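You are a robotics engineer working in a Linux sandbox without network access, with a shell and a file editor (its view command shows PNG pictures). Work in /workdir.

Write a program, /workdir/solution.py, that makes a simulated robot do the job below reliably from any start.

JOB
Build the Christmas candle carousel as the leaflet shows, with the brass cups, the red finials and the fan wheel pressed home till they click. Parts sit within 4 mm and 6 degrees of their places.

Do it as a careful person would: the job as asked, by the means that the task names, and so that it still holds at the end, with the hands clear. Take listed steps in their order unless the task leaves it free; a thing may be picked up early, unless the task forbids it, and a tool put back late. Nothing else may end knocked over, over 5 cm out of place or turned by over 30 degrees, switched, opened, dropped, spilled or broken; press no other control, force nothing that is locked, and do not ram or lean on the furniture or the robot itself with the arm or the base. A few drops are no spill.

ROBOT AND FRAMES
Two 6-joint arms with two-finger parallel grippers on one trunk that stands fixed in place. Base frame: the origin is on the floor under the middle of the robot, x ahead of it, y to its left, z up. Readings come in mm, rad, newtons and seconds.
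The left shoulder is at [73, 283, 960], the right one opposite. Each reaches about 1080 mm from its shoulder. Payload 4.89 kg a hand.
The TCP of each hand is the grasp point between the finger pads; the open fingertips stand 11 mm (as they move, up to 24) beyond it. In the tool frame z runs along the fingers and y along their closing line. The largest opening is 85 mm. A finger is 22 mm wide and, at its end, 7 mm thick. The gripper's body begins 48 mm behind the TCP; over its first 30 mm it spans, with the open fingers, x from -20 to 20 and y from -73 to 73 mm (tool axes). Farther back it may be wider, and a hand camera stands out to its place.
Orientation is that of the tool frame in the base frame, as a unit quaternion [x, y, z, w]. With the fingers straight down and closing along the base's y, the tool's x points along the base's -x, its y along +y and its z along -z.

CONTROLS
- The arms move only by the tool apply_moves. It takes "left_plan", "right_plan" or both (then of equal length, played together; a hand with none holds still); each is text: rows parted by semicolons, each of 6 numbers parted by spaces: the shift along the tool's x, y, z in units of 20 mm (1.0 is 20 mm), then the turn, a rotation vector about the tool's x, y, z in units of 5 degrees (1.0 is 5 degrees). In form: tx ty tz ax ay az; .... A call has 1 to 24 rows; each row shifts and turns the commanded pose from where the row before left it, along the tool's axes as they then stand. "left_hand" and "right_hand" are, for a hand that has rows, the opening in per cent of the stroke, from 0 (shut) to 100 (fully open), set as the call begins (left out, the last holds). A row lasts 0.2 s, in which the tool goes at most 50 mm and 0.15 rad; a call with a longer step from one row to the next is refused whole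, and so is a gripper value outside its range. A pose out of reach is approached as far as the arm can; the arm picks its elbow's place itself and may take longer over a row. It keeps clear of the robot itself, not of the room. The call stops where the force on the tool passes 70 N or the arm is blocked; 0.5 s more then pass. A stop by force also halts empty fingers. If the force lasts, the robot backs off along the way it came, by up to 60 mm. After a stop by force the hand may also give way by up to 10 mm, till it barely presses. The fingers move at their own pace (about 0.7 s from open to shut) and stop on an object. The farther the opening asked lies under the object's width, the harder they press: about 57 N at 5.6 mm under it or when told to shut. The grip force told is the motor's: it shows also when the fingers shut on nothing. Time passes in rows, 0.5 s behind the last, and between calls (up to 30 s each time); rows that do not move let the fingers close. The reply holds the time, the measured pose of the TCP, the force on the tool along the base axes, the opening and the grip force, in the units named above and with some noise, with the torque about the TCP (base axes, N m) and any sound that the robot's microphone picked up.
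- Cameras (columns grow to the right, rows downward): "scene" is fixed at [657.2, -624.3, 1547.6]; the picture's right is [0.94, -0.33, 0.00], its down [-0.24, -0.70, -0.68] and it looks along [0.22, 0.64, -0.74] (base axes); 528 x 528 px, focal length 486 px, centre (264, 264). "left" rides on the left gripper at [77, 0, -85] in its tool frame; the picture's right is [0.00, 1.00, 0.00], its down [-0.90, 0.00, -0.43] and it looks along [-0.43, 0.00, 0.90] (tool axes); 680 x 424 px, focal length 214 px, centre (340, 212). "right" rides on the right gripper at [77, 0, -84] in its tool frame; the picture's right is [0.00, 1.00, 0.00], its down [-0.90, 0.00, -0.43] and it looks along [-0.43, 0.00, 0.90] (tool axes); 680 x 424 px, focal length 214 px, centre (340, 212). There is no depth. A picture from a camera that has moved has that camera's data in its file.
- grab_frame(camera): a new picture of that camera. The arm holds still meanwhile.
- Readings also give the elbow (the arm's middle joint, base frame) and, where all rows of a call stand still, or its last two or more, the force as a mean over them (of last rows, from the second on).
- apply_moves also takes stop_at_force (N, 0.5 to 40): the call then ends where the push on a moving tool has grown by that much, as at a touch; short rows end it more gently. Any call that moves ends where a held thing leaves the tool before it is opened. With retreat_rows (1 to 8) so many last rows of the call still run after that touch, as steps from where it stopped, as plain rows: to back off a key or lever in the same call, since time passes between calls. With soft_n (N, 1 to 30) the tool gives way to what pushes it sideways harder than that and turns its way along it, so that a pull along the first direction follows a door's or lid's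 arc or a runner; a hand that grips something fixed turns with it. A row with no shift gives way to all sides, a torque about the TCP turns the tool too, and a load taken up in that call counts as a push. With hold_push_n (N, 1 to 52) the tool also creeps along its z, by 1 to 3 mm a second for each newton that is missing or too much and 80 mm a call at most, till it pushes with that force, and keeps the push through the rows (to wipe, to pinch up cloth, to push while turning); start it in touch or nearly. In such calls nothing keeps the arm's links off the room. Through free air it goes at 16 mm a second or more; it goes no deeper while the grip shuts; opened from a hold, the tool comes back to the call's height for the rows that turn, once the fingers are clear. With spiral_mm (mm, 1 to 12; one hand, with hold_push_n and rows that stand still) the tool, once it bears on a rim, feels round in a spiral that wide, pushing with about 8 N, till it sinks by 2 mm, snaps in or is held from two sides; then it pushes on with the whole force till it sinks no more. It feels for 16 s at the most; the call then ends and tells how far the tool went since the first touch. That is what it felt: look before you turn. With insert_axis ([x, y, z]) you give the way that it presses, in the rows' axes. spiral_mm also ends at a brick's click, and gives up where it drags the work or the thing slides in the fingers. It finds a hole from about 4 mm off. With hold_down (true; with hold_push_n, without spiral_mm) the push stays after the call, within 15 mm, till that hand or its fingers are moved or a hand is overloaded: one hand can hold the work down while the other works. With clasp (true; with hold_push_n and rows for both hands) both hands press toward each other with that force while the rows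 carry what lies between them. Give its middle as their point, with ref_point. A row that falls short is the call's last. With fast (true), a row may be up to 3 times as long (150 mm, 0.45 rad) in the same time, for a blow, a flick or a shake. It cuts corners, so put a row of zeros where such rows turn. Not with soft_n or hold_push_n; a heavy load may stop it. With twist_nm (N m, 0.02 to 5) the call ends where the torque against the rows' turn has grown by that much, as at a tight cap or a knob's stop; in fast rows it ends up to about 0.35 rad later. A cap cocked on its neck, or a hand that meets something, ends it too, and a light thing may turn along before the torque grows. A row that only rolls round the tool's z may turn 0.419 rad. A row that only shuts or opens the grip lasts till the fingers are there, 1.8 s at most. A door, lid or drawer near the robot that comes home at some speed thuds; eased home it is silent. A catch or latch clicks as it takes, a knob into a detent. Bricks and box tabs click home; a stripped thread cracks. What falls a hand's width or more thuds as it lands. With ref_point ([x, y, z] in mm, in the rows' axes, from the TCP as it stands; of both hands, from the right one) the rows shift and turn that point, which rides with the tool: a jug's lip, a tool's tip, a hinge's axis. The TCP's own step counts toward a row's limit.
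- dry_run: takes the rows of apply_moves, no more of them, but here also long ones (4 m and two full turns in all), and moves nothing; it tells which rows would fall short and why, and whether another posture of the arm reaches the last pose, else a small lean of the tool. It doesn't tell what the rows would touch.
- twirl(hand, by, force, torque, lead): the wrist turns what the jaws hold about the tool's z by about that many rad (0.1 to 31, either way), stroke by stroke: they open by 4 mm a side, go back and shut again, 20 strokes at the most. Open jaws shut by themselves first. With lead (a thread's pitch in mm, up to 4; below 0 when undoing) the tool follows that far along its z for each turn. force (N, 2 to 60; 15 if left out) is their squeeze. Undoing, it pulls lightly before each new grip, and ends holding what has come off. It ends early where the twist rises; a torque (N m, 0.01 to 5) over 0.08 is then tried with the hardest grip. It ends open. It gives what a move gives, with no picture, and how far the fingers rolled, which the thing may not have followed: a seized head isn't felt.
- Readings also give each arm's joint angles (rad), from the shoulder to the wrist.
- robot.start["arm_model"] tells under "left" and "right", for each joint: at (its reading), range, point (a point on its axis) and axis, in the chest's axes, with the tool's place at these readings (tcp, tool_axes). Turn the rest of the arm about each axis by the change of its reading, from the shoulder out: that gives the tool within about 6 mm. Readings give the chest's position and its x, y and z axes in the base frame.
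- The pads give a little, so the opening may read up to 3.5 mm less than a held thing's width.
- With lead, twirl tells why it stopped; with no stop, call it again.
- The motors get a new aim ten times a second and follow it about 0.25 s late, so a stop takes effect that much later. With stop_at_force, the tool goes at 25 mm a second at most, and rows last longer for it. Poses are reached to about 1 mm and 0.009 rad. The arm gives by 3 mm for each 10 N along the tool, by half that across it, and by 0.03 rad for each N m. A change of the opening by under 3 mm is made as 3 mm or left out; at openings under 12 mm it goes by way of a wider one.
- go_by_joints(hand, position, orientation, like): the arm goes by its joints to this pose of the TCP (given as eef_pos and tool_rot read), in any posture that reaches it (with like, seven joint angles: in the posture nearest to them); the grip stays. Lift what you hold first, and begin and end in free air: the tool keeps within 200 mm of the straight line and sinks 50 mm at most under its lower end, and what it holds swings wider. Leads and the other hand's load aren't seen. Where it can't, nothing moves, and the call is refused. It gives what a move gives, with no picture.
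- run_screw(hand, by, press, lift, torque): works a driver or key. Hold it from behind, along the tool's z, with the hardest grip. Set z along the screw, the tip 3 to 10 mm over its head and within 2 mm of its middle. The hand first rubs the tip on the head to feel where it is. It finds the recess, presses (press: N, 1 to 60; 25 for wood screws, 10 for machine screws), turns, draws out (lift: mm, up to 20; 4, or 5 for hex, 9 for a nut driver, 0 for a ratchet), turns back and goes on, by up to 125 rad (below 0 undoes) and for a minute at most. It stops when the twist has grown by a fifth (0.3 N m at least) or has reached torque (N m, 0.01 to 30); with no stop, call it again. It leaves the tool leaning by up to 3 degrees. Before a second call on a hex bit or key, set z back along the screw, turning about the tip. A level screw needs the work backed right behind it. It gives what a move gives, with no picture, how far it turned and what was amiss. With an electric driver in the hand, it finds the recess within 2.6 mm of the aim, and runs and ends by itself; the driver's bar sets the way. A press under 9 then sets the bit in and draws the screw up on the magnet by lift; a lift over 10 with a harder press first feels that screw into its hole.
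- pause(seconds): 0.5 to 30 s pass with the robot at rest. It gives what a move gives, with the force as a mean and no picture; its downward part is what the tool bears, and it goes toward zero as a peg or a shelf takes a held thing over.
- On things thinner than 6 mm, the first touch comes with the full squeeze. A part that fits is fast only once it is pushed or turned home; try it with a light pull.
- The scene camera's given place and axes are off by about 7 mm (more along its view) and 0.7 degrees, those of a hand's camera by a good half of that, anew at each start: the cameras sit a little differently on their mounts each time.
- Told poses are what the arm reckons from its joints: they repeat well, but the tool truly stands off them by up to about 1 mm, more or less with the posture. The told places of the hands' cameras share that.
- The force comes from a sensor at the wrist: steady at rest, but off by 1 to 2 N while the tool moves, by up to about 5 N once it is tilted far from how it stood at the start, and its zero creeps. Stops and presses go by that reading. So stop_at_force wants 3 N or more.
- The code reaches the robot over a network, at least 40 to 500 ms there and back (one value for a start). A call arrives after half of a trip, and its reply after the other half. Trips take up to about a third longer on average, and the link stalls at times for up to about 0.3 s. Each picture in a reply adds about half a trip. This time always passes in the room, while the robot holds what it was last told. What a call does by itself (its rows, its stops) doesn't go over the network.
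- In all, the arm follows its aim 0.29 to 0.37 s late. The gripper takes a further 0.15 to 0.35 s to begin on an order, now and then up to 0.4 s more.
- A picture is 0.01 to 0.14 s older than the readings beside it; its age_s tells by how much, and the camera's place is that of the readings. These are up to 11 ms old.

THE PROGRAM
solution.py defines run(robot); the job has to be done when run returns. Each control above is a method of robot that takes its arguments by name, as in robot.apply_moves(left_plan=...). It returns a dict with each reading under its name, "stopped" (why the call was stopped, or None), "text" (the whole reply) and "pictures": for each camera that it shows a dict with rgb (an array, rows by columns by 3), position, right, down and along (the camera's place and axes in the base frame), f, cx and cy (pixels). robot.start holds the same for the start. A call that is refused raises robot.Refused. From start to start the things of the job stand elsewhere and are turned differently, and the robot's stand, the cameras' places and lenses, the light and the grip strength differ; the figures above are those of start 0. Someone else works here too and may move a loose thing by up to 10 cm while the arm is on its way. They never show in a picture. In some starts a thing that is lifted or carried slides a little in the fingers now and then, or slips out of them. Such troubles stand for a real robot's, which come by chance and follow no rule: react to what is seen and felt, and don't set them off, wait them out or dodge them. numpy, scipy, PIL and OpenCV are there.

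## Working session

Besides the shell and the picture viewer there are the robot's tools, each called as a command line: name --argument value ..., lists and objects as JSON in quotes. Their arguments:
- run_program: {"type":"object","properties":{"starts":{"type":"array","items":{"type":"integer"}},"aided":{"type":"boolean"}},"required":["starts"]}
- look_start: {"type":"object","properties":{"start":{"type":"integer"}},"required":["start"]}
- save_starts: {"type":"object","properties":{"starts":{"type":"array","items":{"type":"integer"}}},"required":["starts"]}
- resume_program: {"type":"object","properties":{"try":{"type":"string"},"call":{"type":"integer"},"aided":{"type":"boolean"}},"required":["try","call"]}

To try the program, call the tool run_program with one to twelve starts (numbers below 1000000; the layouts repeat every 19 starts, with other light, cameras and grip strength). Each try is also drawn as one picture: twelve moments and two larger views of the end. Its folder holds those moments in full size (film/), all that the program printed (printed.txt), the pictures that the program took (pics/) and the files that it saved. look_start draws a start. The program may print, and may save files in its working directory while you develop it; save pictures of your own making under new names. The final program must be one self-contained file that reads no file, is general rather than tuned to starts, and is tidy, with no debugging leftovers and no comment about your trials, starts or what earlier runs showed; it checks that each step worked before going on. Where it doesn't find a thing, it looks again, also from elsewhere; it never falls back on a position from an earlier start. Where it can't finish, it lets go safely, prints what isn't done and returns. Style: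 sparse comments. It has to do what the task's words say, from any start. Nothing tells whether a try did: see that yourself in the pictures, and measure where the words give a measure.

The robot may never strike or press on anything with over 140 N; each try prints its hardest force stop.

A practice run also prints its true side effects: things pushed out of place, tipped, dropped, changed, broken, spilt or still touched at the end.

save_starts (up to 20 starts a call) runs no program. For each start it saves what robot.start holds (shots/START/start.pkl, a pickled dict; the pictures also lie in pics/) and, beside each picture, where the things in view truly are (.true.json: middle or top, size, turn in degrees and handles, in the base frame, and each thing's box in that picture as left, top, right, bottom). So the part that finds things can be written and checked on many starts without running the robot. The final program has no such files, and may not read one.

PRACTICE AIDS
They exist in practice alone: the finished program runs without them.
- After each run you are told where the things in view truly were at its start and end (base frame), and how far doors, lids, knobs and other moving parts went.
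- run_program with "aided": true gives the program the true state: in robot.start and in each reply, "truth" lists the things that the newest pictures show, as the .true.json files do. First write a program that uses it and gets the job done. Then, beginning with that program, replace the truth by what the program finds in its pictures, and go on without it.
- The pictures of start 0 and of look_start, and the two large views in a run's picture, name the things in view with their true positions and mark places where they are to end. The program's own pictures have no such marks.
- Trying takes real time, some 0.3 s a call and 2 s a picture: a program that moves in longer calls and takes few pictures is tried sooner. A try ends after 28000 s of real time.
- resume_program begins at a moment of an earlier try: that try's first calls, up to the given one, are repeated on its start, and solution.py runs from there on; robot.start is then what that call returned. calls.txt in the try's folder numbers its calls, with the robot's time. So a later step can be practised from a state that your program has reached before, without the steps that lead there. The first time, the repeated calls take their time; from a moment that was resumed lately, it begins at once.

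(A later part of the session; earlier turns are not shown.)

View /workdir/pics/ov0.png

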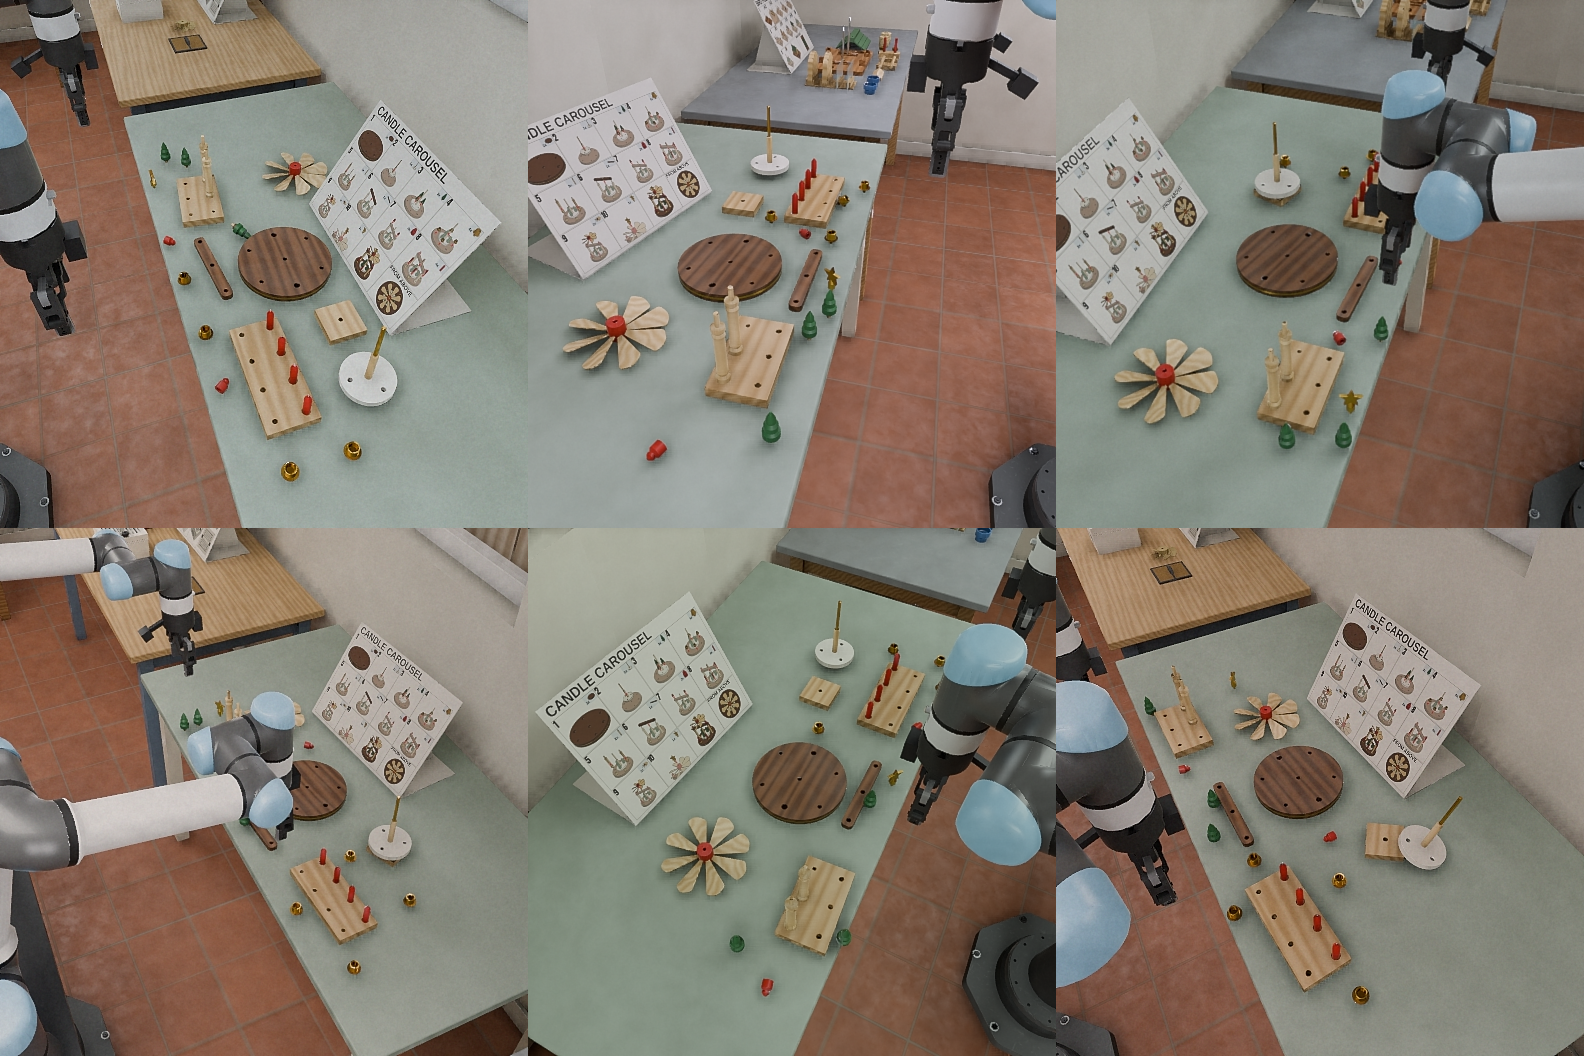

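View /workdir/pics/leaf0.png

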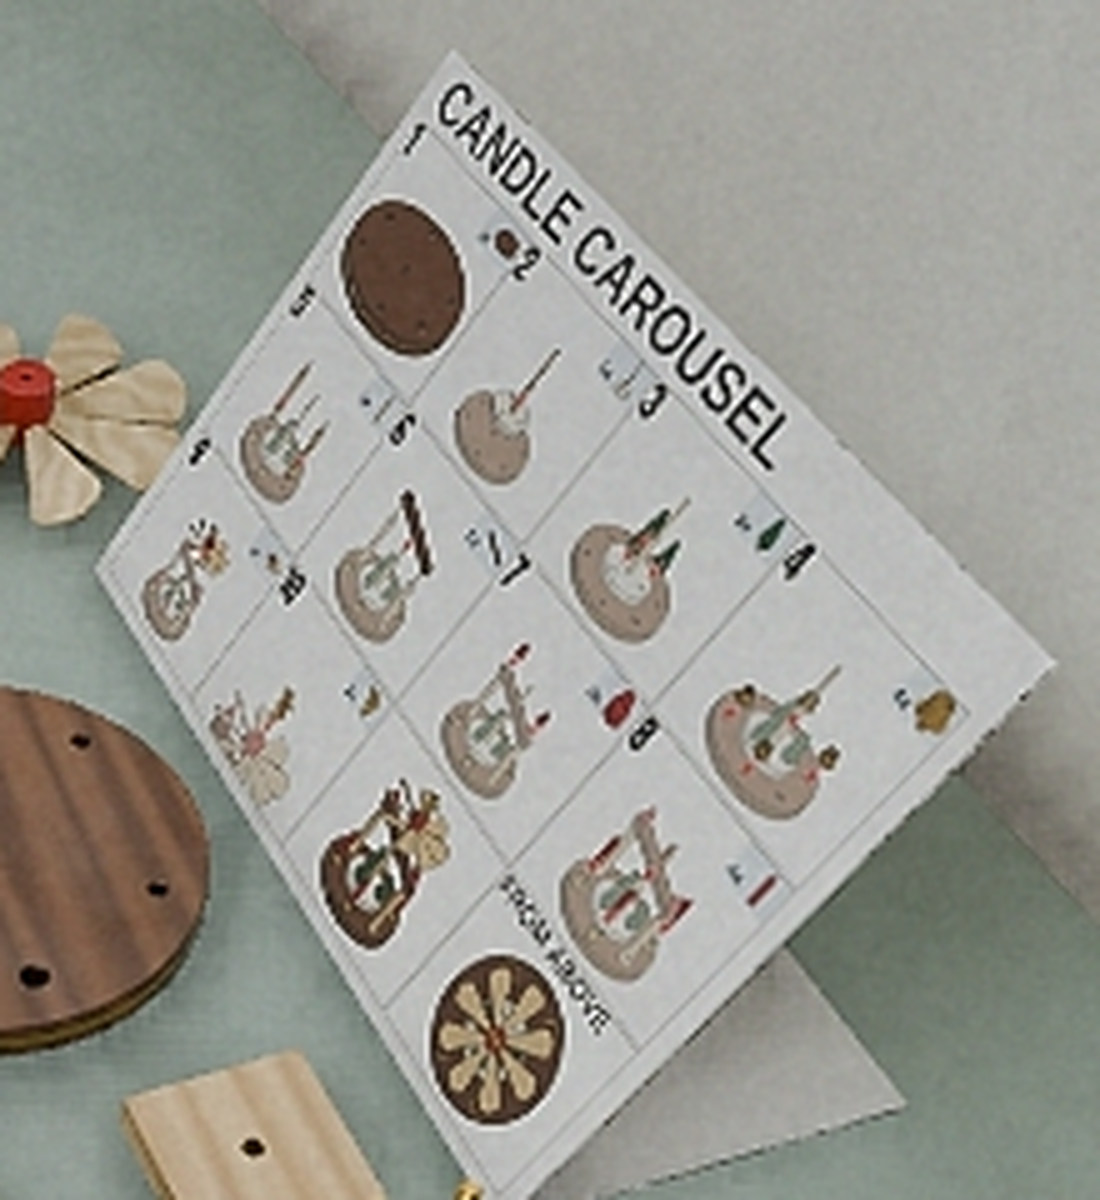

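View /workdir/pics/ov6.png

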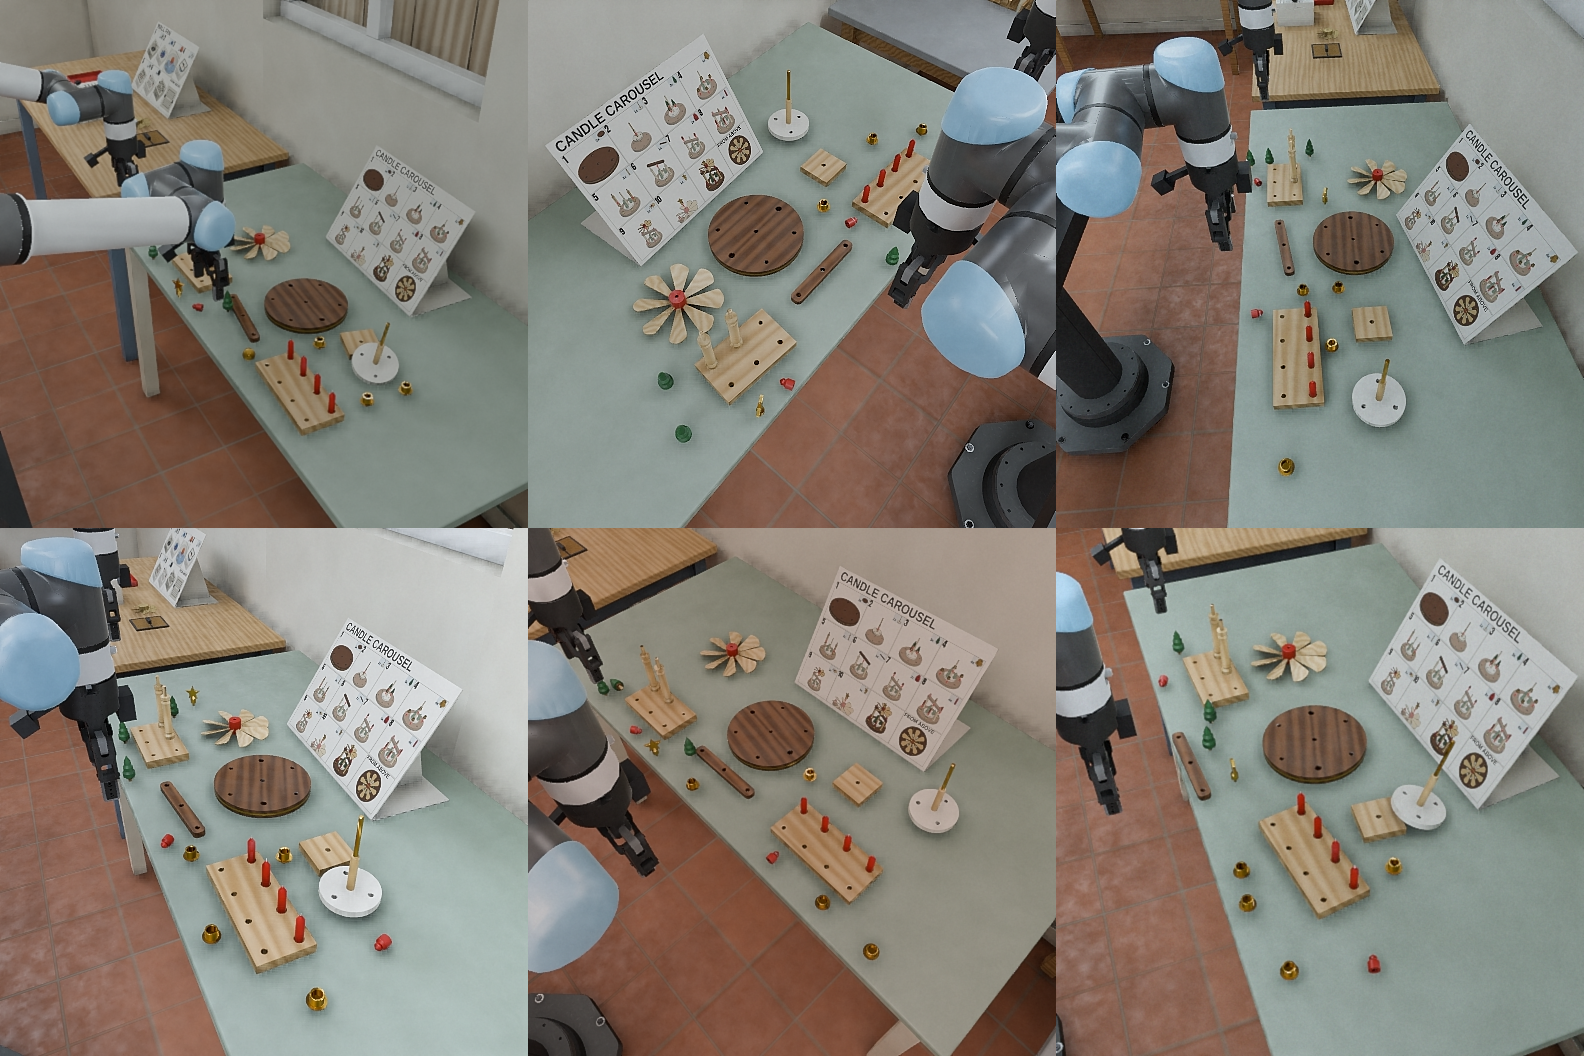

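View /workdir/pics/ov12.png

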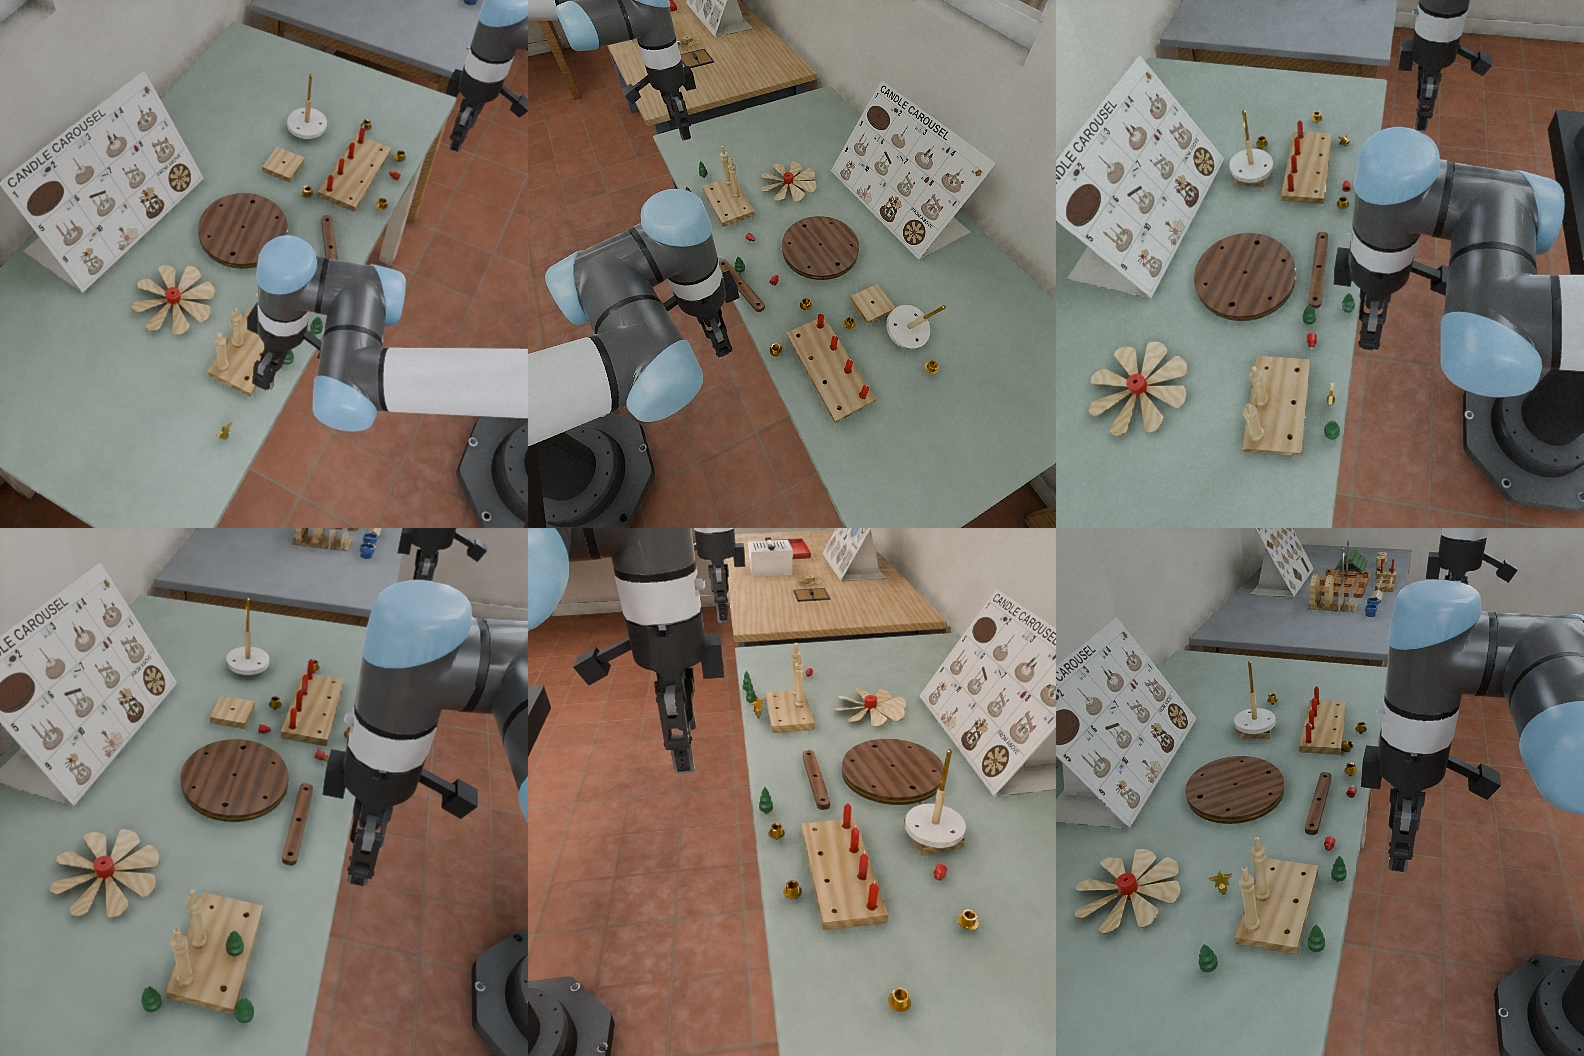

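```bash
cd /workdir; grep -v "candle \[" truths.txt | awk '{print}' | sed 's/\.0//g' | grep -E "^---|turntable|base|cup|fan|cross|finial|star|tree" | sed -E 's/\[[0-9]+, [0-9]+, [0-9]+\] (-?[0-9]+ [0-9]+ )/\1/' | tr '\n' '|' | sed 's/---/\n---/g; s/   //g'; python3 -c "import numpy,scipy,cv2,PIL;print(numpy.__version__,scipy.__version__,cv2.__version__,PIL.__version__)"; which gcc g++ cc; python3 -c "import matplotlib" ; python3 -c "import torch"; python3 -c "import sklearn"; python3 -c "import numba"
```

```text
--- 0|candle cup [736, -76, 754] -135 0 [740, 769] |carousel base [953, 55, 750] -92 0 [740, 760] |cross bar [796, 95, 747] -84 0 [740, 754] |finial [724, 201, 750] -47 90 [740, 760] |finial [738, -192, 750] 38 90 [740, 760] |fir tree [780, 523, 772] -134 0 [740, 805] |fir tree [828, 483, 772] 91 0 [740, 805] |fir tree [891, 177, 751] -114 101 [729, 774] |star [727, 422, 770] -84 0 [740, 800] |turntable [988, -273, 831] 143 0 [740, 922] |
--- 1|candle cup [677, -334, 754] 130 0 [740, 769] |carousel base [894, 60, 750] -95 0 [740, 760] |cross bar [736, 58, 747] 89 0 [740, 754] |finial [778, -96, 750] -35 90 [740, 760] |finial [848, 492, 750] 71 90 [740, 760] |fir tree [672, 151, 772] -173 0 [740, 805] |fir tree [694, 215, 772] 78 0 [740, 805] |fir tree [700, 428, 772] -110 0 [740, 805] |star [682, 78, 770] 147 0 [740, 800] |turntable [941, -384, 831] 114 0 [740, 922] |
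--- 2|candle cup [640, -202, 754] 45 0 [740, 769] |carousel base [854, 15, 750] -104 0 [740, 760] |cross bar [692, 48, 747] -94 0 [740, 754] |finial [639, -49, 750] 172 90 [740, 760] |finial [690, 189, 750] -44 90 [740, 760] |fir tree [614, 405, 772] -154 0 [740, 805] |fir tree [615, 165, 772] -92 0 [740, 805] |fir tree [699, 435, 772] -175 0 [740, 805] |star [622, 338, 770] -162 0 [740, 800] |turntable [961, -209, 837] -106 0 [746, 928] |
--- 3|candle cup [736, -460, 754] 140 0 [740, 769] |carousel base [892, 62, 750] -80 0 [740, 760] |cross bar [719, 10, 747] -86 0 [740, 754] |finial [678, 193, 750] 153 90 [740, 760] |finial [978, 215, 750] -48 90 [740, 760] |fir tree [685, 434, 772] 5 0 [740, 805] |fir tree [693, 21, 772] -49 0 [740, 805] |fir tree [728, 438, 772] 10 0 [740, 805] |star [803, 451, 770] 117 0 [740, 800] |turntable [984, -200, 837] -66 0 [746, 928] |
--- 4|candle cup [629, -338, 754] 12 0 [740, 769] |carousel base [828, 85, 750] -88 0 [740, 760] |cross bar [690, 50, 747] -90 0 [740, 754] |finial [641, -192, 750] -112 90 [740, 760] |finial [688, 505, 750] 105 90 [740, 760] |fir tree [601, 367, 772] 67 0 [740, 805] |fir tree [666, 70, 772] -63 0 [740, 805] |fir tree [770, 464, 772] 129 0 [740, 805] |star [640, -5, 770] 54 0 [740, 800] |turntable [923, -324, 831] 111 0 [740, 922] |
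--- 5|candle cup [804, -325, 754] 80 0 [740, 769] |carousel base [926, 159, 750] 99 0 [740, 760] |cross bar [755, 146, 747] -89 0 [740, 754] |finial [701, 321, 750] -15 90 [740, 760] |finial [912, -15, 750] -178 90 [740, 760] |fir tree [685, 558, 772] 154 0 [740, 805] |fir tree [695, 99, 772] 102 0 [740, 805] |fir tree [726, 186, 772] 27 0 [740, 805] |star [921, 557, 770] 50 0 [740, 800] |turntable [1090, -139, 827] -124 18 [720, 935] |
--- 6|candle cup [875, -181, 754] 51 0 [740, 769] |carousel base [930, -31, 750] -92 0 [740, 760] |cross bar [770, 4, 747] -99 0 [740, 754] |finial [687, 94, 750] 133 90 [740, 760] |finial [840, 484, 750] 30 90 [740, 760] |fir tree [678, 367, 772] 155 0 [740, 805] |fir tree [752, 51, 772] 58 0 [740, 805] |fir tree [821, 415, 772] 135 0 [740, 805] |star [669, 167, 770] -63 0 [740, 800] |turntable [935, -327, 827] 87 18 [721, 934] |
--- 7|candle cup [861, -235, 754] 155 0 [740, 769] |carousel base [892, 168, 750] -88 0 [740, 760] |cross bar [721, 148, 747] -90 0 [740, 754] |finial [621, 385, 750] 18 90 [740, 760] |finial [749, 4, 750] -108 90 [740, 760] |fir tree [622, 36, 772] 28 0 [740, 805] |fir tree [697, 571, 772] 135 0 [740, 805] |fir tree [790, 527, 772] -102 0 [740, 805] |star [623, 455, 770] 121 0 [740, 800] |turntable [1052, -134, 831] -11 0 [740, 922] |
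--- 8|candle cup [751, -134, 754] -114 0 [740, 769] |carousel base [889, 18, 750] -91 0 [740, 760] |cross bar [709, 18, 747] -82 0 [740, 754] |finial [633, 284, 750] 118 90 [740, 760] |finial [644, -187, 750] 10 90 [740, 760] |fir tree [613, 368, 772] -137 0 [740, 805] |fir tree [671, 372, 772] 82 0 [740, 805] |fir tree [797, 407, 772] -64 0 [740, 805] |star [828, 179, 770] 67 0 [740, 800] |turntable [886, -416, 831] 173 0 [740, 922] |
--- 9|candle cup [819, -166, 754] 90 0 [740, 769] |carousel base [877, 61, 750] -112 0 [740, 760] |cross bar [693, 53, 747] -84 0 [740, 754] |finial [635, -40, 750] -136 90 [740, 760] |finial [874, -396, 750] -161 90 [740, 760] |fir tree [619, 200, 772] -123 0 [740, 805] |fir tree [643, 364, 772] 64 0 [740, 805] |fir tree [790, 443, 772] 112 0 [740, 805] |star [859, 489, 770] 149 0 [740, 800] |turntable [881, -291, 831] 161 0 [740, 922] |
--- 10|candle cup [744, -377, 754] 103 0 [740, 769] |carousel base [960, 10, 750] -98 0 [740, 760] |cross bar [809, 2, 747] -89 0 [740, 754] |finial [732, 246, 750] -59 90 [740, 760] |finial [744, -238, 750] 3 90 [740, 760] |fir tree [745, 416, 772] -116 0 [740, 805] |fir tree [782, 423, 751] -10 101 [727, 776] |fir tree [785, 97, 772] 64 0 [740, 805] |star [725, 154, 770] -22 0 [740, 800] |turntable [1059, -397, 831] 80 0 [740, 922] |
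--- 11|candle cup [695, -163, 754] -33 0 [740, 769] |carousel base [921, 96, 750] -105 0 [740, 760] |cross bar [672, 124, 747] 94 0 [740, 754] |finial [671, 391, 750] -113 90 [740, 760] |finial [842, -400, 750] 73 90 [740, 760] |fir tree [719, 160, 772] 94 0 [740, 805] |fir tree [730, 492, 772] 98 0 [740, 805] |fir tree [741, 238, 772] 139 0 [740, 805] |star [744, 57, 770] -92 0 [740, 800] |turntable [1061, -140, 827] 90 18 [725, 930] |
--- 12|candle cup [700, -298, 754] -169 0 [740, 769] |carousel base [935, 95, 750] 103 0 [740, 760] |cross bar [732, 44, 747] 122 0 [740, 754] |finial [691, -238, 750] -13 90 [740, 760] |finial [769, 170, 750] 170 90 [740, 760] |fir tree [666, 253, 772] -80 0 [740, 805] |fir tree [687, 345, 772] -7 0 [740, 805] |fir tree [744, 231, 772] 89 0 [740, 805] |star [716, 546, 770] 71 0 [740, 800] |turntable [960, -285, 831] 46 0 [740, 922] |
--- 13|candle cup [870, -209, 754] -129 0 [740, 769] |carousel base [925, 33, 750] -85 0 [740, 760] |cross bar [682, 18, 747] -78 0 [740, 754] |finial [768, -9, 750] 41 90 [740, 760] |finial [769, 147, 750] -66 90 [740, 760] |fir tree [665, 367, 772] 74 0 [740, 805] |fir tree [700, 60, 772] 122 0 [740, 805] |fir tree [739, 457, 772] -121 0 [740, 805] |star [675, 302, 770] -47 0 [740, 800] |turntable [989, -302, 827] -121 18 [718, 937] |
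--- 14|candle cup [895, -363, 754] 119 0 [740, 769] |carousel base [843, 36, 750] 84 0 [740, 760] |cross bar [694, -5, 747] -87 0 [740, 754] |finial [666, -253, 750] -82 90 [740, 760] |finial [682, 169, 750] 98 90 [740, 760] |fir tree [620, 335, 772] -15 0 [740, 805] |fir tree [622, 84, 772] 163 0 [740, 805] |fir tree [694, 122, 772] -5 0 [740, 805] |star [630, 280, 770] -88 0 [740, 800] |turntable [898, -265, 837] -93 0 [746, 928] |
--- 15|candle cup [686, -124, 754] 167 0 [740, 769] |carousel base [887, 63, 750] -86 0 [740, 760] |cross bar [744, 138, 747] -88 0 [740, 754] |finial [733, -46, 750] 164 90 [740, 760] |finial [866, -97, 750] -172 90 [740, 760] |fir tree [744, 503, 772] 71 0 [740, 805] |fir tree [782, 418, 783] -54 0 [751, 816] |fir tree [872, 521, 772] -167 0 [740, 805] |star [708, 6, 770] -33 0 [740, 800] |turntable [967, -321, 831] 125 0 [740, 922] |
--- 16|candle cup [699, -169, 754] 98 0 [740, 769] |carousel base [948, 134, 750] 103 0 [740, 760] |cross bar [786, 132, 747] -89 0 [740, 754] |finial [846, 613, 750] -110 90 [740, 760] |finial [944, -164, 750] -124 90 [740, 760] |fir tree [672, 540, 772] -163 0 [740, 805] |fir tree [676, 43, 772] 49 0 [740, 805] |fir tree [677, 475, 772] -61 0 [740, 805] |star [689, 406, 770] 31 0 [740, 800] |turntable [968, -65, 837] -83 0 [746, 928] |
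--- 17|candle cup [723, -216, 752] -98 48 [728, 775] |carousel base [935, -16, 750] 43 0 [740, 760] |cross bar [750, -8, 747] -89 0 [740, 754] |finial [685, -54, 750] -101 90 [740, 760] |finial [707, 116, 750] 89 90 [740, 760] |fir tree [676, 192, 772] -21 0 [740, 805] |fir tree [688, 336, 772] 47 0 [740, 805] |fir tree [839, 399, 772] -126 0 [740, 805] |star [867, 258, 770] -155 0 [740, 800] |turntable [963, -262, 837] -80 0 [746, 928] |
--- 18|candle cup [744, -128, 754] -179 0 [740, 769] |carousel base [911, -20, 750] -95 0 [740, 760] |cross bar [750, 0, 747] -95 0 [740, 754] |finial [652, -340, 750] -141 90 [740, 760] |finial [694, -5, 750] 76 90 [740, 760] |fir tree [700, 430, 751] -149 101 [729, 774] |fir tree [734, 97, 772] -52 0 [740, 805] |fir tree [747, 405, 772] 6 0 [740, 805] |star [770, 151, 770] 160 0 [740, 800] |turntable [955, -356, 831] 76 0 [740, 922] |2.3.5 1.16.1 4.12.0 12.3.0which: no gcc in (/usr/local/sbin:/usr/local/bin:/usr/sbin:/usr/bin:/sbin:/bin)
which: no g++ in (/usr/local/sbin:/usr/local/bin:/usr/sbin:/usr/bin:/sbin:/bin)
which: no cc in (/usr/local/sbin:/usr/local/bin:/usr/sbin:/usr/bin:/sbin:/bin)
Traceback (most recent call last):
  File "<string>", line 1, in <module>
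    import matplotlib
ModuleNotFoundError: No module named 'matplotlib'
Traceback (most recent call last):
  File "<string>", line 1, in <module>
    import torch
ModuleNotFoundError: No module named 'torch'
Traceback (most recent call last):
  File "<string>", line 1, in <module>
    import sklearn
ModuleNotFoundError: No module named 'sklearn'
Traceback (most recent call last):
  File "<string>", line 1, in <module>
    import numba
ModuleNotFoundError: No module named 'numba'
```

```bash
cd /workdir; cat > kin0.py <<'E'
import pickle, numpy as np
np.set_printoptions(precision=2,suppress=True,linewidth=150)
for s in range(19):
    d=pickle.load(open(f'shots/{s}/start.pkl','rb'))
    print(s,d['chest position'],d['left_eef_pos'],d['right_eef_pos'],d['left_tool_rot'],d['right_tool_rot'],'f',[d['pictures'][c]['f'] for c in ('scene','left','right')],d['pictures']['scene']['position'])
    from scipy.spatial.transform import Rotation as R
    for h in ('left','right'):
        Rt=R.from_quat(d[h+'_tool_rot']).as_matrix(); p=d['pictures'][h]
        print('    ',h,Rt.T@(p['position']-d[h+'_eef_pos']),Rt.T@p['right'],Rt.T@p['along'],p['cx'],p['cy'],p['rgb'].shape, d['arm_model'][h]['point'][0])
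E
python3 kin0.py
```

```text
0 [-0.1, -0.1, 960.0] [610.3, 335.7, 1038.1] [539.3, -153.5, 1032.8] [0.0, 1.0, 0.001, 0.002] [0.0, 1.0, 0.0, 0.0] f [486.4, 213.7, 213.7] [ 657.2 -624.3 1547.6]
     left [ 77.06   0.47 -84.31] [-0.  1.  0.] [-0.43 -0.    0.9 ] 340.0 212.0 (424, 680, 3) [60.0, 420.0, 0.0]
     right [ 76.2  -0.3 -84.3] [0. 1. 0.] [-0.43 -0.    0.9 ] 340.0 212.0 (424, 680, 3) [60.0, -420.0, 0.0]
1 [-0.0, -0.1, 960.1] [531.8, 177.5, 1090.1] [522.7, -203.0, 1047.6] [0.0, 1.0, 0.0, 0.0] [0.0, 1.0, 0.0, 0.0] f [524.3, 213.7, 213.7] [ 557.1  853.  1381.3]
     left [ 77.4  -0.5 -83.8] [-0.  1. -0.] [-0.43  0.    0.9 ] 340.0 212.0 (424, 680, 3) [60.0, 420.0, 0.0]
     right [ 76.5   1.3 -84.4] [-0.  1. -0.] [-0.43  0.    0.9 ] 340.0 212.0 (424, 680, 3) [60.0, -420.0, 0.0]
2 [-0.1, -0.1, 959.8] [587.7, 226.4, 1000.4] [617.6, -199.1, 1049.2] [0.0, 1.0, 0.0, 0.0] [0.0, 1.0, 0.0, 0.0] f [705.5, 213.7, 213.7] [ 439.9 1039.  1721.2]
     left [ 78.2   0.9 -82.9] [0. 1. 0.] [-0.43 -0.    0.9 ] 340.0 212.0 (424, 680, 3) [60.0, 420.0, 0.0]
     right [ 76.6  -1.2 -84.6] [0. 1. 0.] [-0.43 -0.    0.9 ] 340.0 212.0 (424, 680, 3) [60.0, -420.0, 0.0]
3 [-0.1, -0.0, 959.7] [650.1, 291.6, 1082.1] [643.0, -235.1, 1039.1] [0.0, 1.0, 0.0, 0.0] [0.0, 1.0, 0.0, 0.0] f [725.3, 213.7, 213.7] [  208.3 -1120.8  2116.1]
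     left [ 76.5   0.3 -83.8] [ 0.  1. -0.] [-0.43  0.    0.9 ] 340.0 212.0 (424, 680, 3) [60.0, 420.0, 0.0]
     right [ 77.3  -1.1 -84.4] [-0.  1. -0.] [-0.43  0.    0.9 ] 340.0 212.0 (424, 680, 3) [60.0, -420.0, 0.0]
4 [-0.0, -0.2, 960.0] [568.2, 187.0, 1015.4] [526.4, -193.5, 1053.7] [-0.001, 1.0, 0.0, 0.0] [0.001, 1.0, 0.0, 0.0] f [488.5, 213.7, 213.7] [ 584.   647.8 1644.4]
     left [ 77.2   -0.25 -83.9 ] [-0.  1. -0.] [-0.43  0.    0.9 ] 340.0 212.0 (424, 680, 3) [60.0, 420.0, 0.0]
     right [ 76.6    0.75 -84.3 ] [ 0.  1. -0.] [-0.43  0.    0.9 ] 340.0 212.0 (424, 680, 3) [60.0, -420.0, 0.0]
5 [0.0, -0.0, 960.0] [572.5, 306.5, 996.9] [588.2, -113.1, 1035.6] [0.0, 1.0, 0.0, 0.0] [-0.001, 1.0, 0.0, -0.001] f [474.1, 213.7, 213.7] [ 635.1 -500.3 1611.5]
     left [ 76.5  -0.2 -83.9] [0. 1. 0.] [-0.43 -0.    0.9 ] 340.0 212.0 (424, 680, 3) [60.0, 420.0, 0.0]
     right [ 77.87   0.06 -84.64] [0. 1. 0.] [-0.43 -0.    0.9 ] 340.0 212.0 (424, 680, 3) [60.0, -420.0, 0.0]
6 [0.2, -0.0, 959.9] [615.2, 331.0, 989.5] [607.8, -167.0, 1007.2] [0.001, 1.0, 0.0, 0.0] [0.0, 1.0, 0.0, 0.0] f [725.3, 213.7, 213.7] [  135.2 -1260.   1829.9]
     left [ 76.5   -0.45 -83.7 ] [-0.  1. -0.] [-0.43 -0.    0.9 ] 340.0 212.0 (424, 680, 3) [60.0, 420.0, 0.0]
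     right [ 77.3   0.6 -84.3] [-0.  1. -0.] [-0.43  0.    0.9 ] 340.0 212.0 (424, 680, 3) [60.0, -420.0, 0.0]
7 [0.0, 0.1, 960.0] [503.0, 247.1, 1083.6] [569.3, -178.8, 1087.6] [0.0, 1.0, 0.0, 0.0] [0.0, 1.0, 0.0, 0.0] f [501.7, 213.7, 213.7] [ 417.4  623.4 1652.3]
     left [ 76.7   0.3 -83.6] [ 0.  1. -0.] [-0.43  0.    0.9 ] 340.0 212.0 (424, 680, 3) [60.0, 420.0, 0.0]
     right [ 76.3  -0.7 -84.1] [ 0.  1. -0.] [-0.43  0.    0.9 ] 340.0 212.0 (424, 680, 3) [60.0, -420.0, 0.0]
8 [-0.1, 0.1, 960.0] [685.7, 300.6, 1035.6] [629.9, -212.2, 1058.5] [0.0, 1.0, 0.0, 0.0] [0.0, 1.0, 0.0, 0.0] f [437.4, 213.7, 213.7] [ 744.6 -744.1 1588.7]
     left [ 76.9  -0.6 -83.7] [ 0.  1. -0.] [-0.43  0.    0.9 ] 340.0 212.0 (424, 680, 3) [60.0, 420.0, 0.0]
     right [ 77.5   0.7 -84.4] [ 0.  1. -0.] [-0.43  0.    0.9 ] 340.0 212.0 (424, 680, 3) [60.0, -420.0, 0.0]
9 [-0.2, -0.0, 959.9] [647.6, 334.3, 1033.8] [541.6, -143.8, 995.6] [0.0, 1.0, 0.0, 0.0] [0.0, 1.0, 0.0, 0.0] f [525.6, 213.7, 213.7] [ 494.1 -776.6 1411. ]
     left [ 77.1  -0.1 -83.9] [0. 1. 0.] [-0.43 -0.    0.9 ] 340.0 212.0 (424, 680, 3) [60.0, 420.0, 0.0]
     right [ 76.4   0.7 -84.3] [0. 1. 0.] [-0.43 -0.    0.9 ] 340.0 212.0 (424, 680, 3) [60.0, -420.0, 0.0]
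10 [0.1, -0.0, 959.9] [661.8, 170.6, 1043.9] [513.4, -225.3, 1078.2] [0.0, 1.0, 0.0, 0.0] [0.0, 1.0, 0.0, 0.0] f [480.0, 213.7, 213.7] [ 474.8 -582.4 1627.5]
     left [ 76.6  -0.4 -83.6] [-0.  1.  0.] [-0.43 -0.    0.9 ] 340.0 212.0 (424, 680, 3) [60.0, 420.0, 0.0]
     right [ 78.2   0.1 -84.6] [-0.  1. -0.] [-0.43  0.    0.9 ] 340.0 212.0 (424, 680, 3) [60.0, -420.0, 0.0]
11 [0.0, -0.1, 960.0] [687.8, 330.4, 1004.6] [529.3, -184.0, 1059.7] [0.0, 1.0, 0.0, 0.0] [0.001, 1.0, 0.0, -0.001] f [725.3, 213.7, 213.7] [ 579.8 -890.9 1768.3]
     left [ 77.6  -0.1 -83.6] [ 0.  1. -0.] [-0.43  0.    0.9 ] 340.0 212.0 (424, 680, 3) [60.0, 420.0, 0.0]
     right [ 75.97   0.35 -84.45] [ 0.  1. -0.] [-0.43  0.    0.9 ] 340.0 212.0 (424, 680, 3) [60.0, -420.0, 0.0]
12 [0.1, 0.1, 960.0] [646.0, 464.6, 997.6] [549.5, -110.7, 1071.0] [0.0, 1.0, 0.0, 0.0] [0.0, 1.0, 0.0, 0.0] f [661.9, 213.7, 213.7] [ 433.4  900.4 1981.5]
     left [ 77.4  -0.6 -83.8] [ 0.  1. -0.] [-0.43  0.    0.9 ] 340.0 212.0 (424, 680, 3) [60.0, 420.0, 0.0]
     right [ 76.6   1.1 -84.4] [ 0.  1. -0.] [-0.43  0.    0.9 ] 340.0 212.0 (424, 680, 3) [60.0, -420.0, 0.0]
13 [0.0, 0.1, 959.8] [678.2, 297.6, 1049.8] [565.3, -207.0, 983.9] [0.0, 1.0, 0.0, 0.0] [0.0, 1.0, -0.001, 0.0] f [413.1, 213.7, 213.7] [ 532.5 -575.8 1625.2]
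     left [ 77.1  -0.3 -84.1] [0. 1. 0.] [-0.43 -0.    0.9 ] 340.0 212.0 (424, 680, 3) [60.0, 420.0, 0.0]
     right [ 76.8    0.83 -84.6 ] [0. 1. 0.] [-0.43  0.    0.9 ] 340.0 212.0 (424, 680, 3) [60.0, -420.0, 0.0]
14 [0.1, -0.1, 960.0] [582.7, 248.8, 1022.0] [531.9, -177.4, 1045.2] [0.0, 1.0, 0.0, 0.001] [0.0, 1.0, 0.0, 0.001] f [515.8, 213.7, 213.7] [ 600.5  618.4 1643.4]
     left [ 76.13   0.3  -83.55] [ 0.  1. -0.] [-0.43  0.    0.9 ] 340.0 212.0 (424, 680, 3) [60.0, 420.0, 0.0]
     right [ 77.23  -0.9  -84.25] [ 0.  1. -0.] [-0.43  0.    0.9 ] 340.0 212.0 (424, 680, 3) [60.0, -420.0, 0.0]
15 [-0.0, 0.1, 960.0] [634.5, 383.9, 1019.8] [610.2, -239.0, 1016.6] [0.0, 1.0, 0.0, 0.0] [0.0, 1.0, 0.0, 0.0] f [554.0, 213.7, 213.7] [ 650.4  808.1 1527.1]
     left [ 76.3  -0.3 -83.9] [ 0.  1. -0.] [-0.43  0.    0.9 ] 340.0 212.0 (424, 680, 3) [60.0, 420.0, 0.0]
     right [ 77.8   0.  -84.4] [ 0.  1. -0.] [-0.43  0.    0.9 ] 340.0 212.0 (424, 680, 3) [60.0, -420.0, 0.0]
16 [0.0, 0.0, 960.0] [627.7, 365.8, 1026.4] [574.7, -202.7, 1071.2] [-0.001, 1.0, 0.0, 0.0] [0.0, 1.0, 0.0, 0.001] f [532.2, 213.7, 213.7] [ 638.7 -736.2 1396.5]
     left [ 76.5   -0.25 -84.  ] [-0.  1. -0.] [-0.43  0.    0.9 ] 340.0 212.0 (424, 680, 3) [60.0, 420.0, 0.0]
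     right [ 77.23   0.4  -84.65] [ 0.  1. -0.] [-0.43  0.    0.9 ] 340.0 212.0 (424, 680, 3) [60.0, -420.0, 0.0]
17 [-0.1, 0.1, 960.0] [584.3, 313.5, 984.5] [536.0, -164.5, 1079.3] [0.001, 1.0, 0.0, -0.001] [0.0, 1.0, 0.0, 0.0] f [492.1, 213.7, 213.7] [ 606.3  763.7 1421.5]
     left [ 76.47   0.55 -83.75] [0. 1. 0.] [-0.43 -0.    0.9 ] 340.0 212.0 (424, 680, 3) [60.0, 420.0, 0.0]
     right [ 77.5  -0.9 -84.4] [0. 1. 0.] [-0.43 -0.    0.9 ] 340.0 212.0 (424, 680, 3) [60.0, -420.0, 0.0]
18 [-0.1, -0.1, 959.8] [565.6, 228.0, 1028.3] [591.9, -353.1, 1062.6] [0.0, 1.0, 0.0, 0.0] [0.0, 1.0, 0.0, -0.001] f [548.8, 213.7, 213.7] [ 548.5  794.3 1375.1]
     left [ 77.5  -0.1 -83.7] [0. 1. 0.] [-0.43  0.    0.9 ] 340.0 212.0 (424, 680, 3) [60.0, 420.0, 0.0]
     right [ 75.97   0.5  -84.55] [ 0.  1. -0.] [-0.43  0.    0.9 ] 340.0 212.0 (424, 680, 3) [60.0, -420.0, 0.0]
```

```bash
mkdir -p /workdir/dev; cd /workdir; cat > dev/xlib.py <<'E'
import numpy as np, pickle, time, math
from scipy.spatial.transform import Rotation as Rot
np.set_printoptions(precision=2,suppress=True,linewidth=170)
DOWN=np.diag([-1.,1,-1])
def rv(v): return Rot.from_rotvec(v).as_matrix()
def tool(head=0,tilt=0,roll=0):
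    return rv([0,0,np.radians(head)])@rv([0,-np.radians(tilt),0])@DOWN@rv([0,0,np.radians(roll)])
CAMP=np.array([77,0,-84.])
class X:
    def __init__(s,robot):
        s.r=robot; s.last=robot.start; s.log=[]
        s.cmd={h:s.meas(h) for h in('left','right')}
    def meas(s,h): return np.array(s.last[h+'_eef_pos'],float),Rot.from_quat(s.last[h+'_tool_rot']).as_matrix()
    def rows(s,h,p,R,step=40,n=None):
        p0,R0=s.cmd[h]; w=Rot.from_matrix(R0.T@R).as_rotvec()
        n=n or max(1,int(np.ceil(max(np.linalg.norm(p-p0)/step,np.linalg.norm(w)/0.14))))
        out=[]
        for i in range(n):
            Ri=R0@rv(w*i/n)
            out.append(np.r_[Ri.T@(p-p0)/n/20,np.degrees(w)/n/5])
        return out
    def go(s,h,p,R=None,step=40,grip=None,still=0,quiet=False,**kw):
        p=np.array(p,float); R=s.cmd[h][1] if R is None else R
        rows=s.rows(h,p,R,step)+[np.zeros(6)]*still
        for i in range(0,len(rows),24):
            a={h+'_plan':'; '.join(' '.join('%.5f'%v for v in r) for r in rows[i:i+24])}
            if grip is not None: a[h+'_hand']=grip
            t=time.time()
            s.last=s.r.apply_moves(**a,**kw)
            if s.last['stopped']: break
        s.cmd[h]=(p,R)
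        m=s.meas(h)
        if not quiet: print('go',h,p,'err',m[0]-p,np.degrees(Rot.from_matrix(m[1]@R.T).as_rotvec()),'F',s.last[h+'_contact_force'],'w',s.last[h+'_width'],s.last[h+'_finger_force'],s.last['stopped'],'t',s.last['t'],list(s.last.get('pictures',{})),'%.1fs'%(time.time()-t))
        if s.last['stopped']: s.cmd[h]=m
        return s.last
    def shot(s,c,tag=''):
        t=time.time()
        r=s.r.grab_frame(camera=c); p=r['pictures'][c]
        s.log.append(dict(tag=tag,cam=c,pic=p,rd={k:v for k,v in r.items() if k not in('pictures',)},last={k:v for k,v in s.last.items() if k!='pictures'}))
        print('shot',len(s.log)-1,c,tag,'%.1fs'%(time.time()-t))
        return p
    def save(s): pickle.dump(s.log,open('log.pkl','wb'))
E
cat > dev/e1.py <<'E'
def run(robot):
    x=X(robot)
    print([a for a in dir(robot) if not a.startswith('_')])
    print(robot.start.get('truth'))
    r=x.go('left',[650,300,1000],tool(0,0))
    print(r['text']); print(r.keys())
    r=robot.grab_frame(camera='left'); print(r['text']); print(r.keys())
    x.go('right',[600,-300,1000],tool(0,0))
    x.shot('scene')
    x.go('left',[800,100,1000],tool(-10,10)); x.shot('left','over')
    x.go('left',[950,130,1000],tool(-10,35)); x.shot('left','leaflet')
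    x.go('left',[1000,130,960],tool(-10,35)); x.shot('left','leaflet')
    x.go('left',[1000,60,900],tool(-10,35)); x.shot('left','leaflet')
    x.go('left',[1000,200,900],tool(-10,35)); x.shot('left','leaflet')
    x.go('left',[850,85,830],tool(-10,0)); x.shot('left','base')
    x.go('left',[830,85,950],tool(-10,0))
    x.go('left',[900,330,950],tool(0,0)); x.shot('left','fan')
    x.go('left',[900,330,830],tool(0,0)); x.shot('left','fan')
    x.go('left',[900,330,1000],tool(0,0))
    x.go('left',[500,370,1000],tool(0,0))
    x.go('left',[560,367,800],tool(0,55)); x.shot('left','tree side')
    x.go('left',[480,367,850],tool(0,55))
    x.go('left',[620,360,920],tool(0,55)); x.shot('left','pillar side')
    x.go('left',[500,400,1000],tool(0,0))
    x.go('right',[500,-338,900],tool(0,55))
    x.go('right',[600,-338,790],tool(0,55)); x.shot('right','cup side')
    x.go('right',[560,-338,800],tool(0,55))
    x.go('right',[560,-192,800],tool(0,55))
    x.go('right',[610,-192,790],tool(0,55)); x.shot('right','finial side')
    x.go('right',[560,-192,800],tool(0,55))
    x.go('right',[560,-5,800],tool(0,55))
    x.go('right',[610,-5,800],tool(0,55)); x.shot('right','star side')
    x.go('right',[560,-100,950],tool(0,0))
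    x.go('right',[660,-192,800],tool(0,0)); x.shot('right','finial top')
    x.go('right',[650,-338,800],tool(0,0)); x.shot('right','cup top')
    x.go('right',[650,-338,950],tool(0,0))
    x.go('right',[760,-250,870],tool(0,0)); x.shot('right','candles')
    x.go('right',[760,-324,950],tool(0,30))
    x.go('right',[860,-324,900],tool(0,30)); x.shot('right','turntable')
    x.go('right',[860,-324,980],tool(0,40)); x.shot('right','turntable')
    x.go('right',[600,-324,1000],tool(0,0))
    x.save()
E
cat dev/xlib.py dev/e1.py > solution.py
```

```text
(no output)
```

run_program --starts '[4]' --aided true

```text
start 4: the program ran to its end; ended at 74 s after 54 calls; force stops 0; side effects: none; picture: runs/002_start4/film.png
truly, at the start (base frame, mm): carousel base middle [828.0, 85.0, 750.0], turned -88.0 degrees; turntable middle [923.0, -324.0, 831.0], turned 111.0 degrees; fir tree middle [601.0, 367.0, 772.0], turned 67.0 degrees; fir tree middle [770.0, 464.0, 772.0], turned 129.0 degrees; fir tree middle [666.0, 70.0, 772.0], turned -63.0 degrees; pillar middle [699.0, 388.0, 821.0], turned -86.0 degrees; pillar middle [703.0, 328.0, 821.0], turned -86.0 degrees; cross bar middle [690.0, 50.0, 747.0], turned -90.0 degrees; candle middle [759.0, -157.0, 778.0], turned -90.0 degrees; candle middle [759.0, -219.0, 778.0], turned -90.0 degrees; candle middle [759.0, -281.0, 778.0], turned -90.0 degrees; candle middle [759.0, -343.0, 778.0], turned -90.0 degrees; star middle [640.0, -5.0, 770.0], turned 54.0 degrees; finial middle [688.0, 505.0, 750.0], turned 105.0 degrees; finial middle [641.0, -192.0, 750.0], turned -112.0 degrees; candle cup middle [629.0, -338.0, 754.0], turned 12.0 degrees
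truly, at the end (base frame, mm): carousel base middle [828.0, 85.0, 750.0], turned -88.0 degrees; turntable middle [923.0, -324.0, 831.0], turned 111.0 degrees; fir tree middle [601.0, 367.0, 772.0], turned 67.0 degrees; fir tree middle [770.0, 464.0, 772.0], turned 129.0 degrees; fir tree middle [666.0, 70.0, 772.0], turned -63.0 degrees; pillar middle [699.0, 388.0, 821.0], turned -86.0 degrees; pillar middle [703.0, 328.0, 821.0], turned -86.0 degrees; cross bar middle [690.0, 50.0, 747.0], turned -90.0 degrees; candle middle [759.0, -157.0, 778.0], turned -90.0 degrees; candle middle [759.0, -219.0, 778.0], turned -90.0 degrees; candle middle [759.0, -281.0, 778.0], turned -90.0 degrees; candle middle [759.0, -343.0, 778.0], turned -90.0 degrees; star middle [640.0, -5.0, 770.0], turned 54.0 degrees; finial middle [688.0, 505.0, 750.0], turned 105.0 degrees; finial middle [641.0, -192.0, 750.0], turned -112.0 degrees; candle cup middle [629.0, -338.0, 754.0], turned 12.0 degrees
0.  -14.3] [-0.05  0.08  0.1 ] F [-0.9, 2.2, 0.0] w 85.2 0.1 None t 38.4 [] 1.0s
shot 10 left pillar side 0.5s
go left [ 500.  400. 1000.] err [ 22.8  -0.8 -14.2] [-0.23 -0.11 -0.11] F [-0.7, 0.1, 0.0] w 85.2 0.2 None t 41.3 [] 1.9s
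go right [ 500. -338.  900.] err [-0.7  0.1  0.7] [ 0.   -0.03  0.  ] F [-2.6, -0.8, 1.0] w 85.2 0.1 None t 43.6 [] 1.6s
go right [ 600. -338.  790.] err [0.3 0.2 0.3] [ 0.2  -0.03  0.11] F [-3.4, -1.3, 0.8] w 85.2 0.0 None t 45.3 [] 1.2s
shot 11 right cup side 0.9s
go right [ 560. -338.  800.] err [-0.4  0.5  0.2] [ 0.15 -0.03 -0.05] F [-2.9, -1.0, 1.1] w 85.2 0.0 None t 47.0 [] 0.7s
go right [ 560. -192.  800.] err [-0.1  0.6 -0.2] [ 0.05 -0.03 -0.1 ] F [-2.6, -0.7, 1.3] w 85.2 0.2 None t 48.7 [] 1.2s
go right [ 610. -192.  790.] err [0.2 0.  0.2] [ 0.1  -0.03  0.05] F [-3.0, -0.8, 1.0] w 85.2 0.1 None t 50.0 [] 0.8s
shot 12 right finial side 0.7s
go right [ 560. -192.  800.] err [-0.3  0.4 -0.3] [ 0.2  -0.13  0.11] F [-2.7, -1.2, 0.6] w 85.2 0.1 None t 51.7 [] 0.8s
go right [560.  -5. 800.] err [-0.5  0.   0. ] [-0.05 -0.03 -0.15] F [-3.5, -0.9, 1.0] w 85.2 0.0 None t 53.6 [] 1.1s
go right [610.  -5. 800.] err [ 0.1 -0.6 -0.3] [ 0.15 -0.03 -0.05] F [-3.3, -1.0, 1.1] w 85.2 0.1 None t 54.9 [] 1.0s
shot 13 right star side 0.7s
go right [ 560. -100.  950.] err [-0.6 -0.4 -0.2] [ 0.   -0.11  0.  ] F [-0.5, -0.2, -0.1] w 85.2 0.1 None t 57.8 [] 1.4s
go right [ 660. -192.  800.] err [-0.2 -0.1 -0.6] [0.   0.   0.11] F [-0.1, -0.2, 0.7] w 85.2 0.0 None t 59.9 [] 1.1s
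shot 14 right finial top 0.7s
go right [ 650. -338.  800.] err [-0.2  0.1  0.2] [ 0.11 -0.11  0.11] F [0.2, 0.1, 0.5] w 85.2 0.0 None t 62.0 [] 1.0s
shot 15 right cup top 0.6s
go right [ 650. -338.  950.] err [ 0.   0.4 -0.6] [ 0.   -0.11  0.11] F [0.0, -0.5, -0.5] w 85.2 0.0 None t 64.1 [] 1.0s
go right [ 760. -250.  870.] err [ 0.1  0.4 -0.9] [-0.11  0.11  0.11] F [-0.1, -0.5, 0.1] w 85.2 0.0 None t 66.0 [] 1.1s
shot 16 right candles 0.7s
go right [ 760. -324.  950.] err [-0.4  0.1  0.6] [-0.14 -0.13  0.08] F [-2.0, 0.1, -0.1] w 85.2 0.1 None t 68.3 [] 1.2s
go right [ 860. -324.  900.] err [-0.1  0.8  0.1] [-0.17  0.2   0.19] F [-1.9, -0.4, 0.0] w 85.2 0.1 None t 69.8 [] 0.9s
shot 17 right turntable 0.6s
go right [ 860. -324.  980.] err [-0.1  0.4 -0.1] [0.22 0.01 0.08] F [-2.4, -0.3, 0.4] w 85.2 0.1 None t 71.5 [] 0.9s
shot 18 right turntable 0.8s
go right [ 600. -324. 1000.] err [-0.3 -0.2 -0.1] [-0.23 -0.34  0.23] F [0.0, -0.5, 0.3] w 85.2 0.0 None t 74.2 [] 1.6s
```

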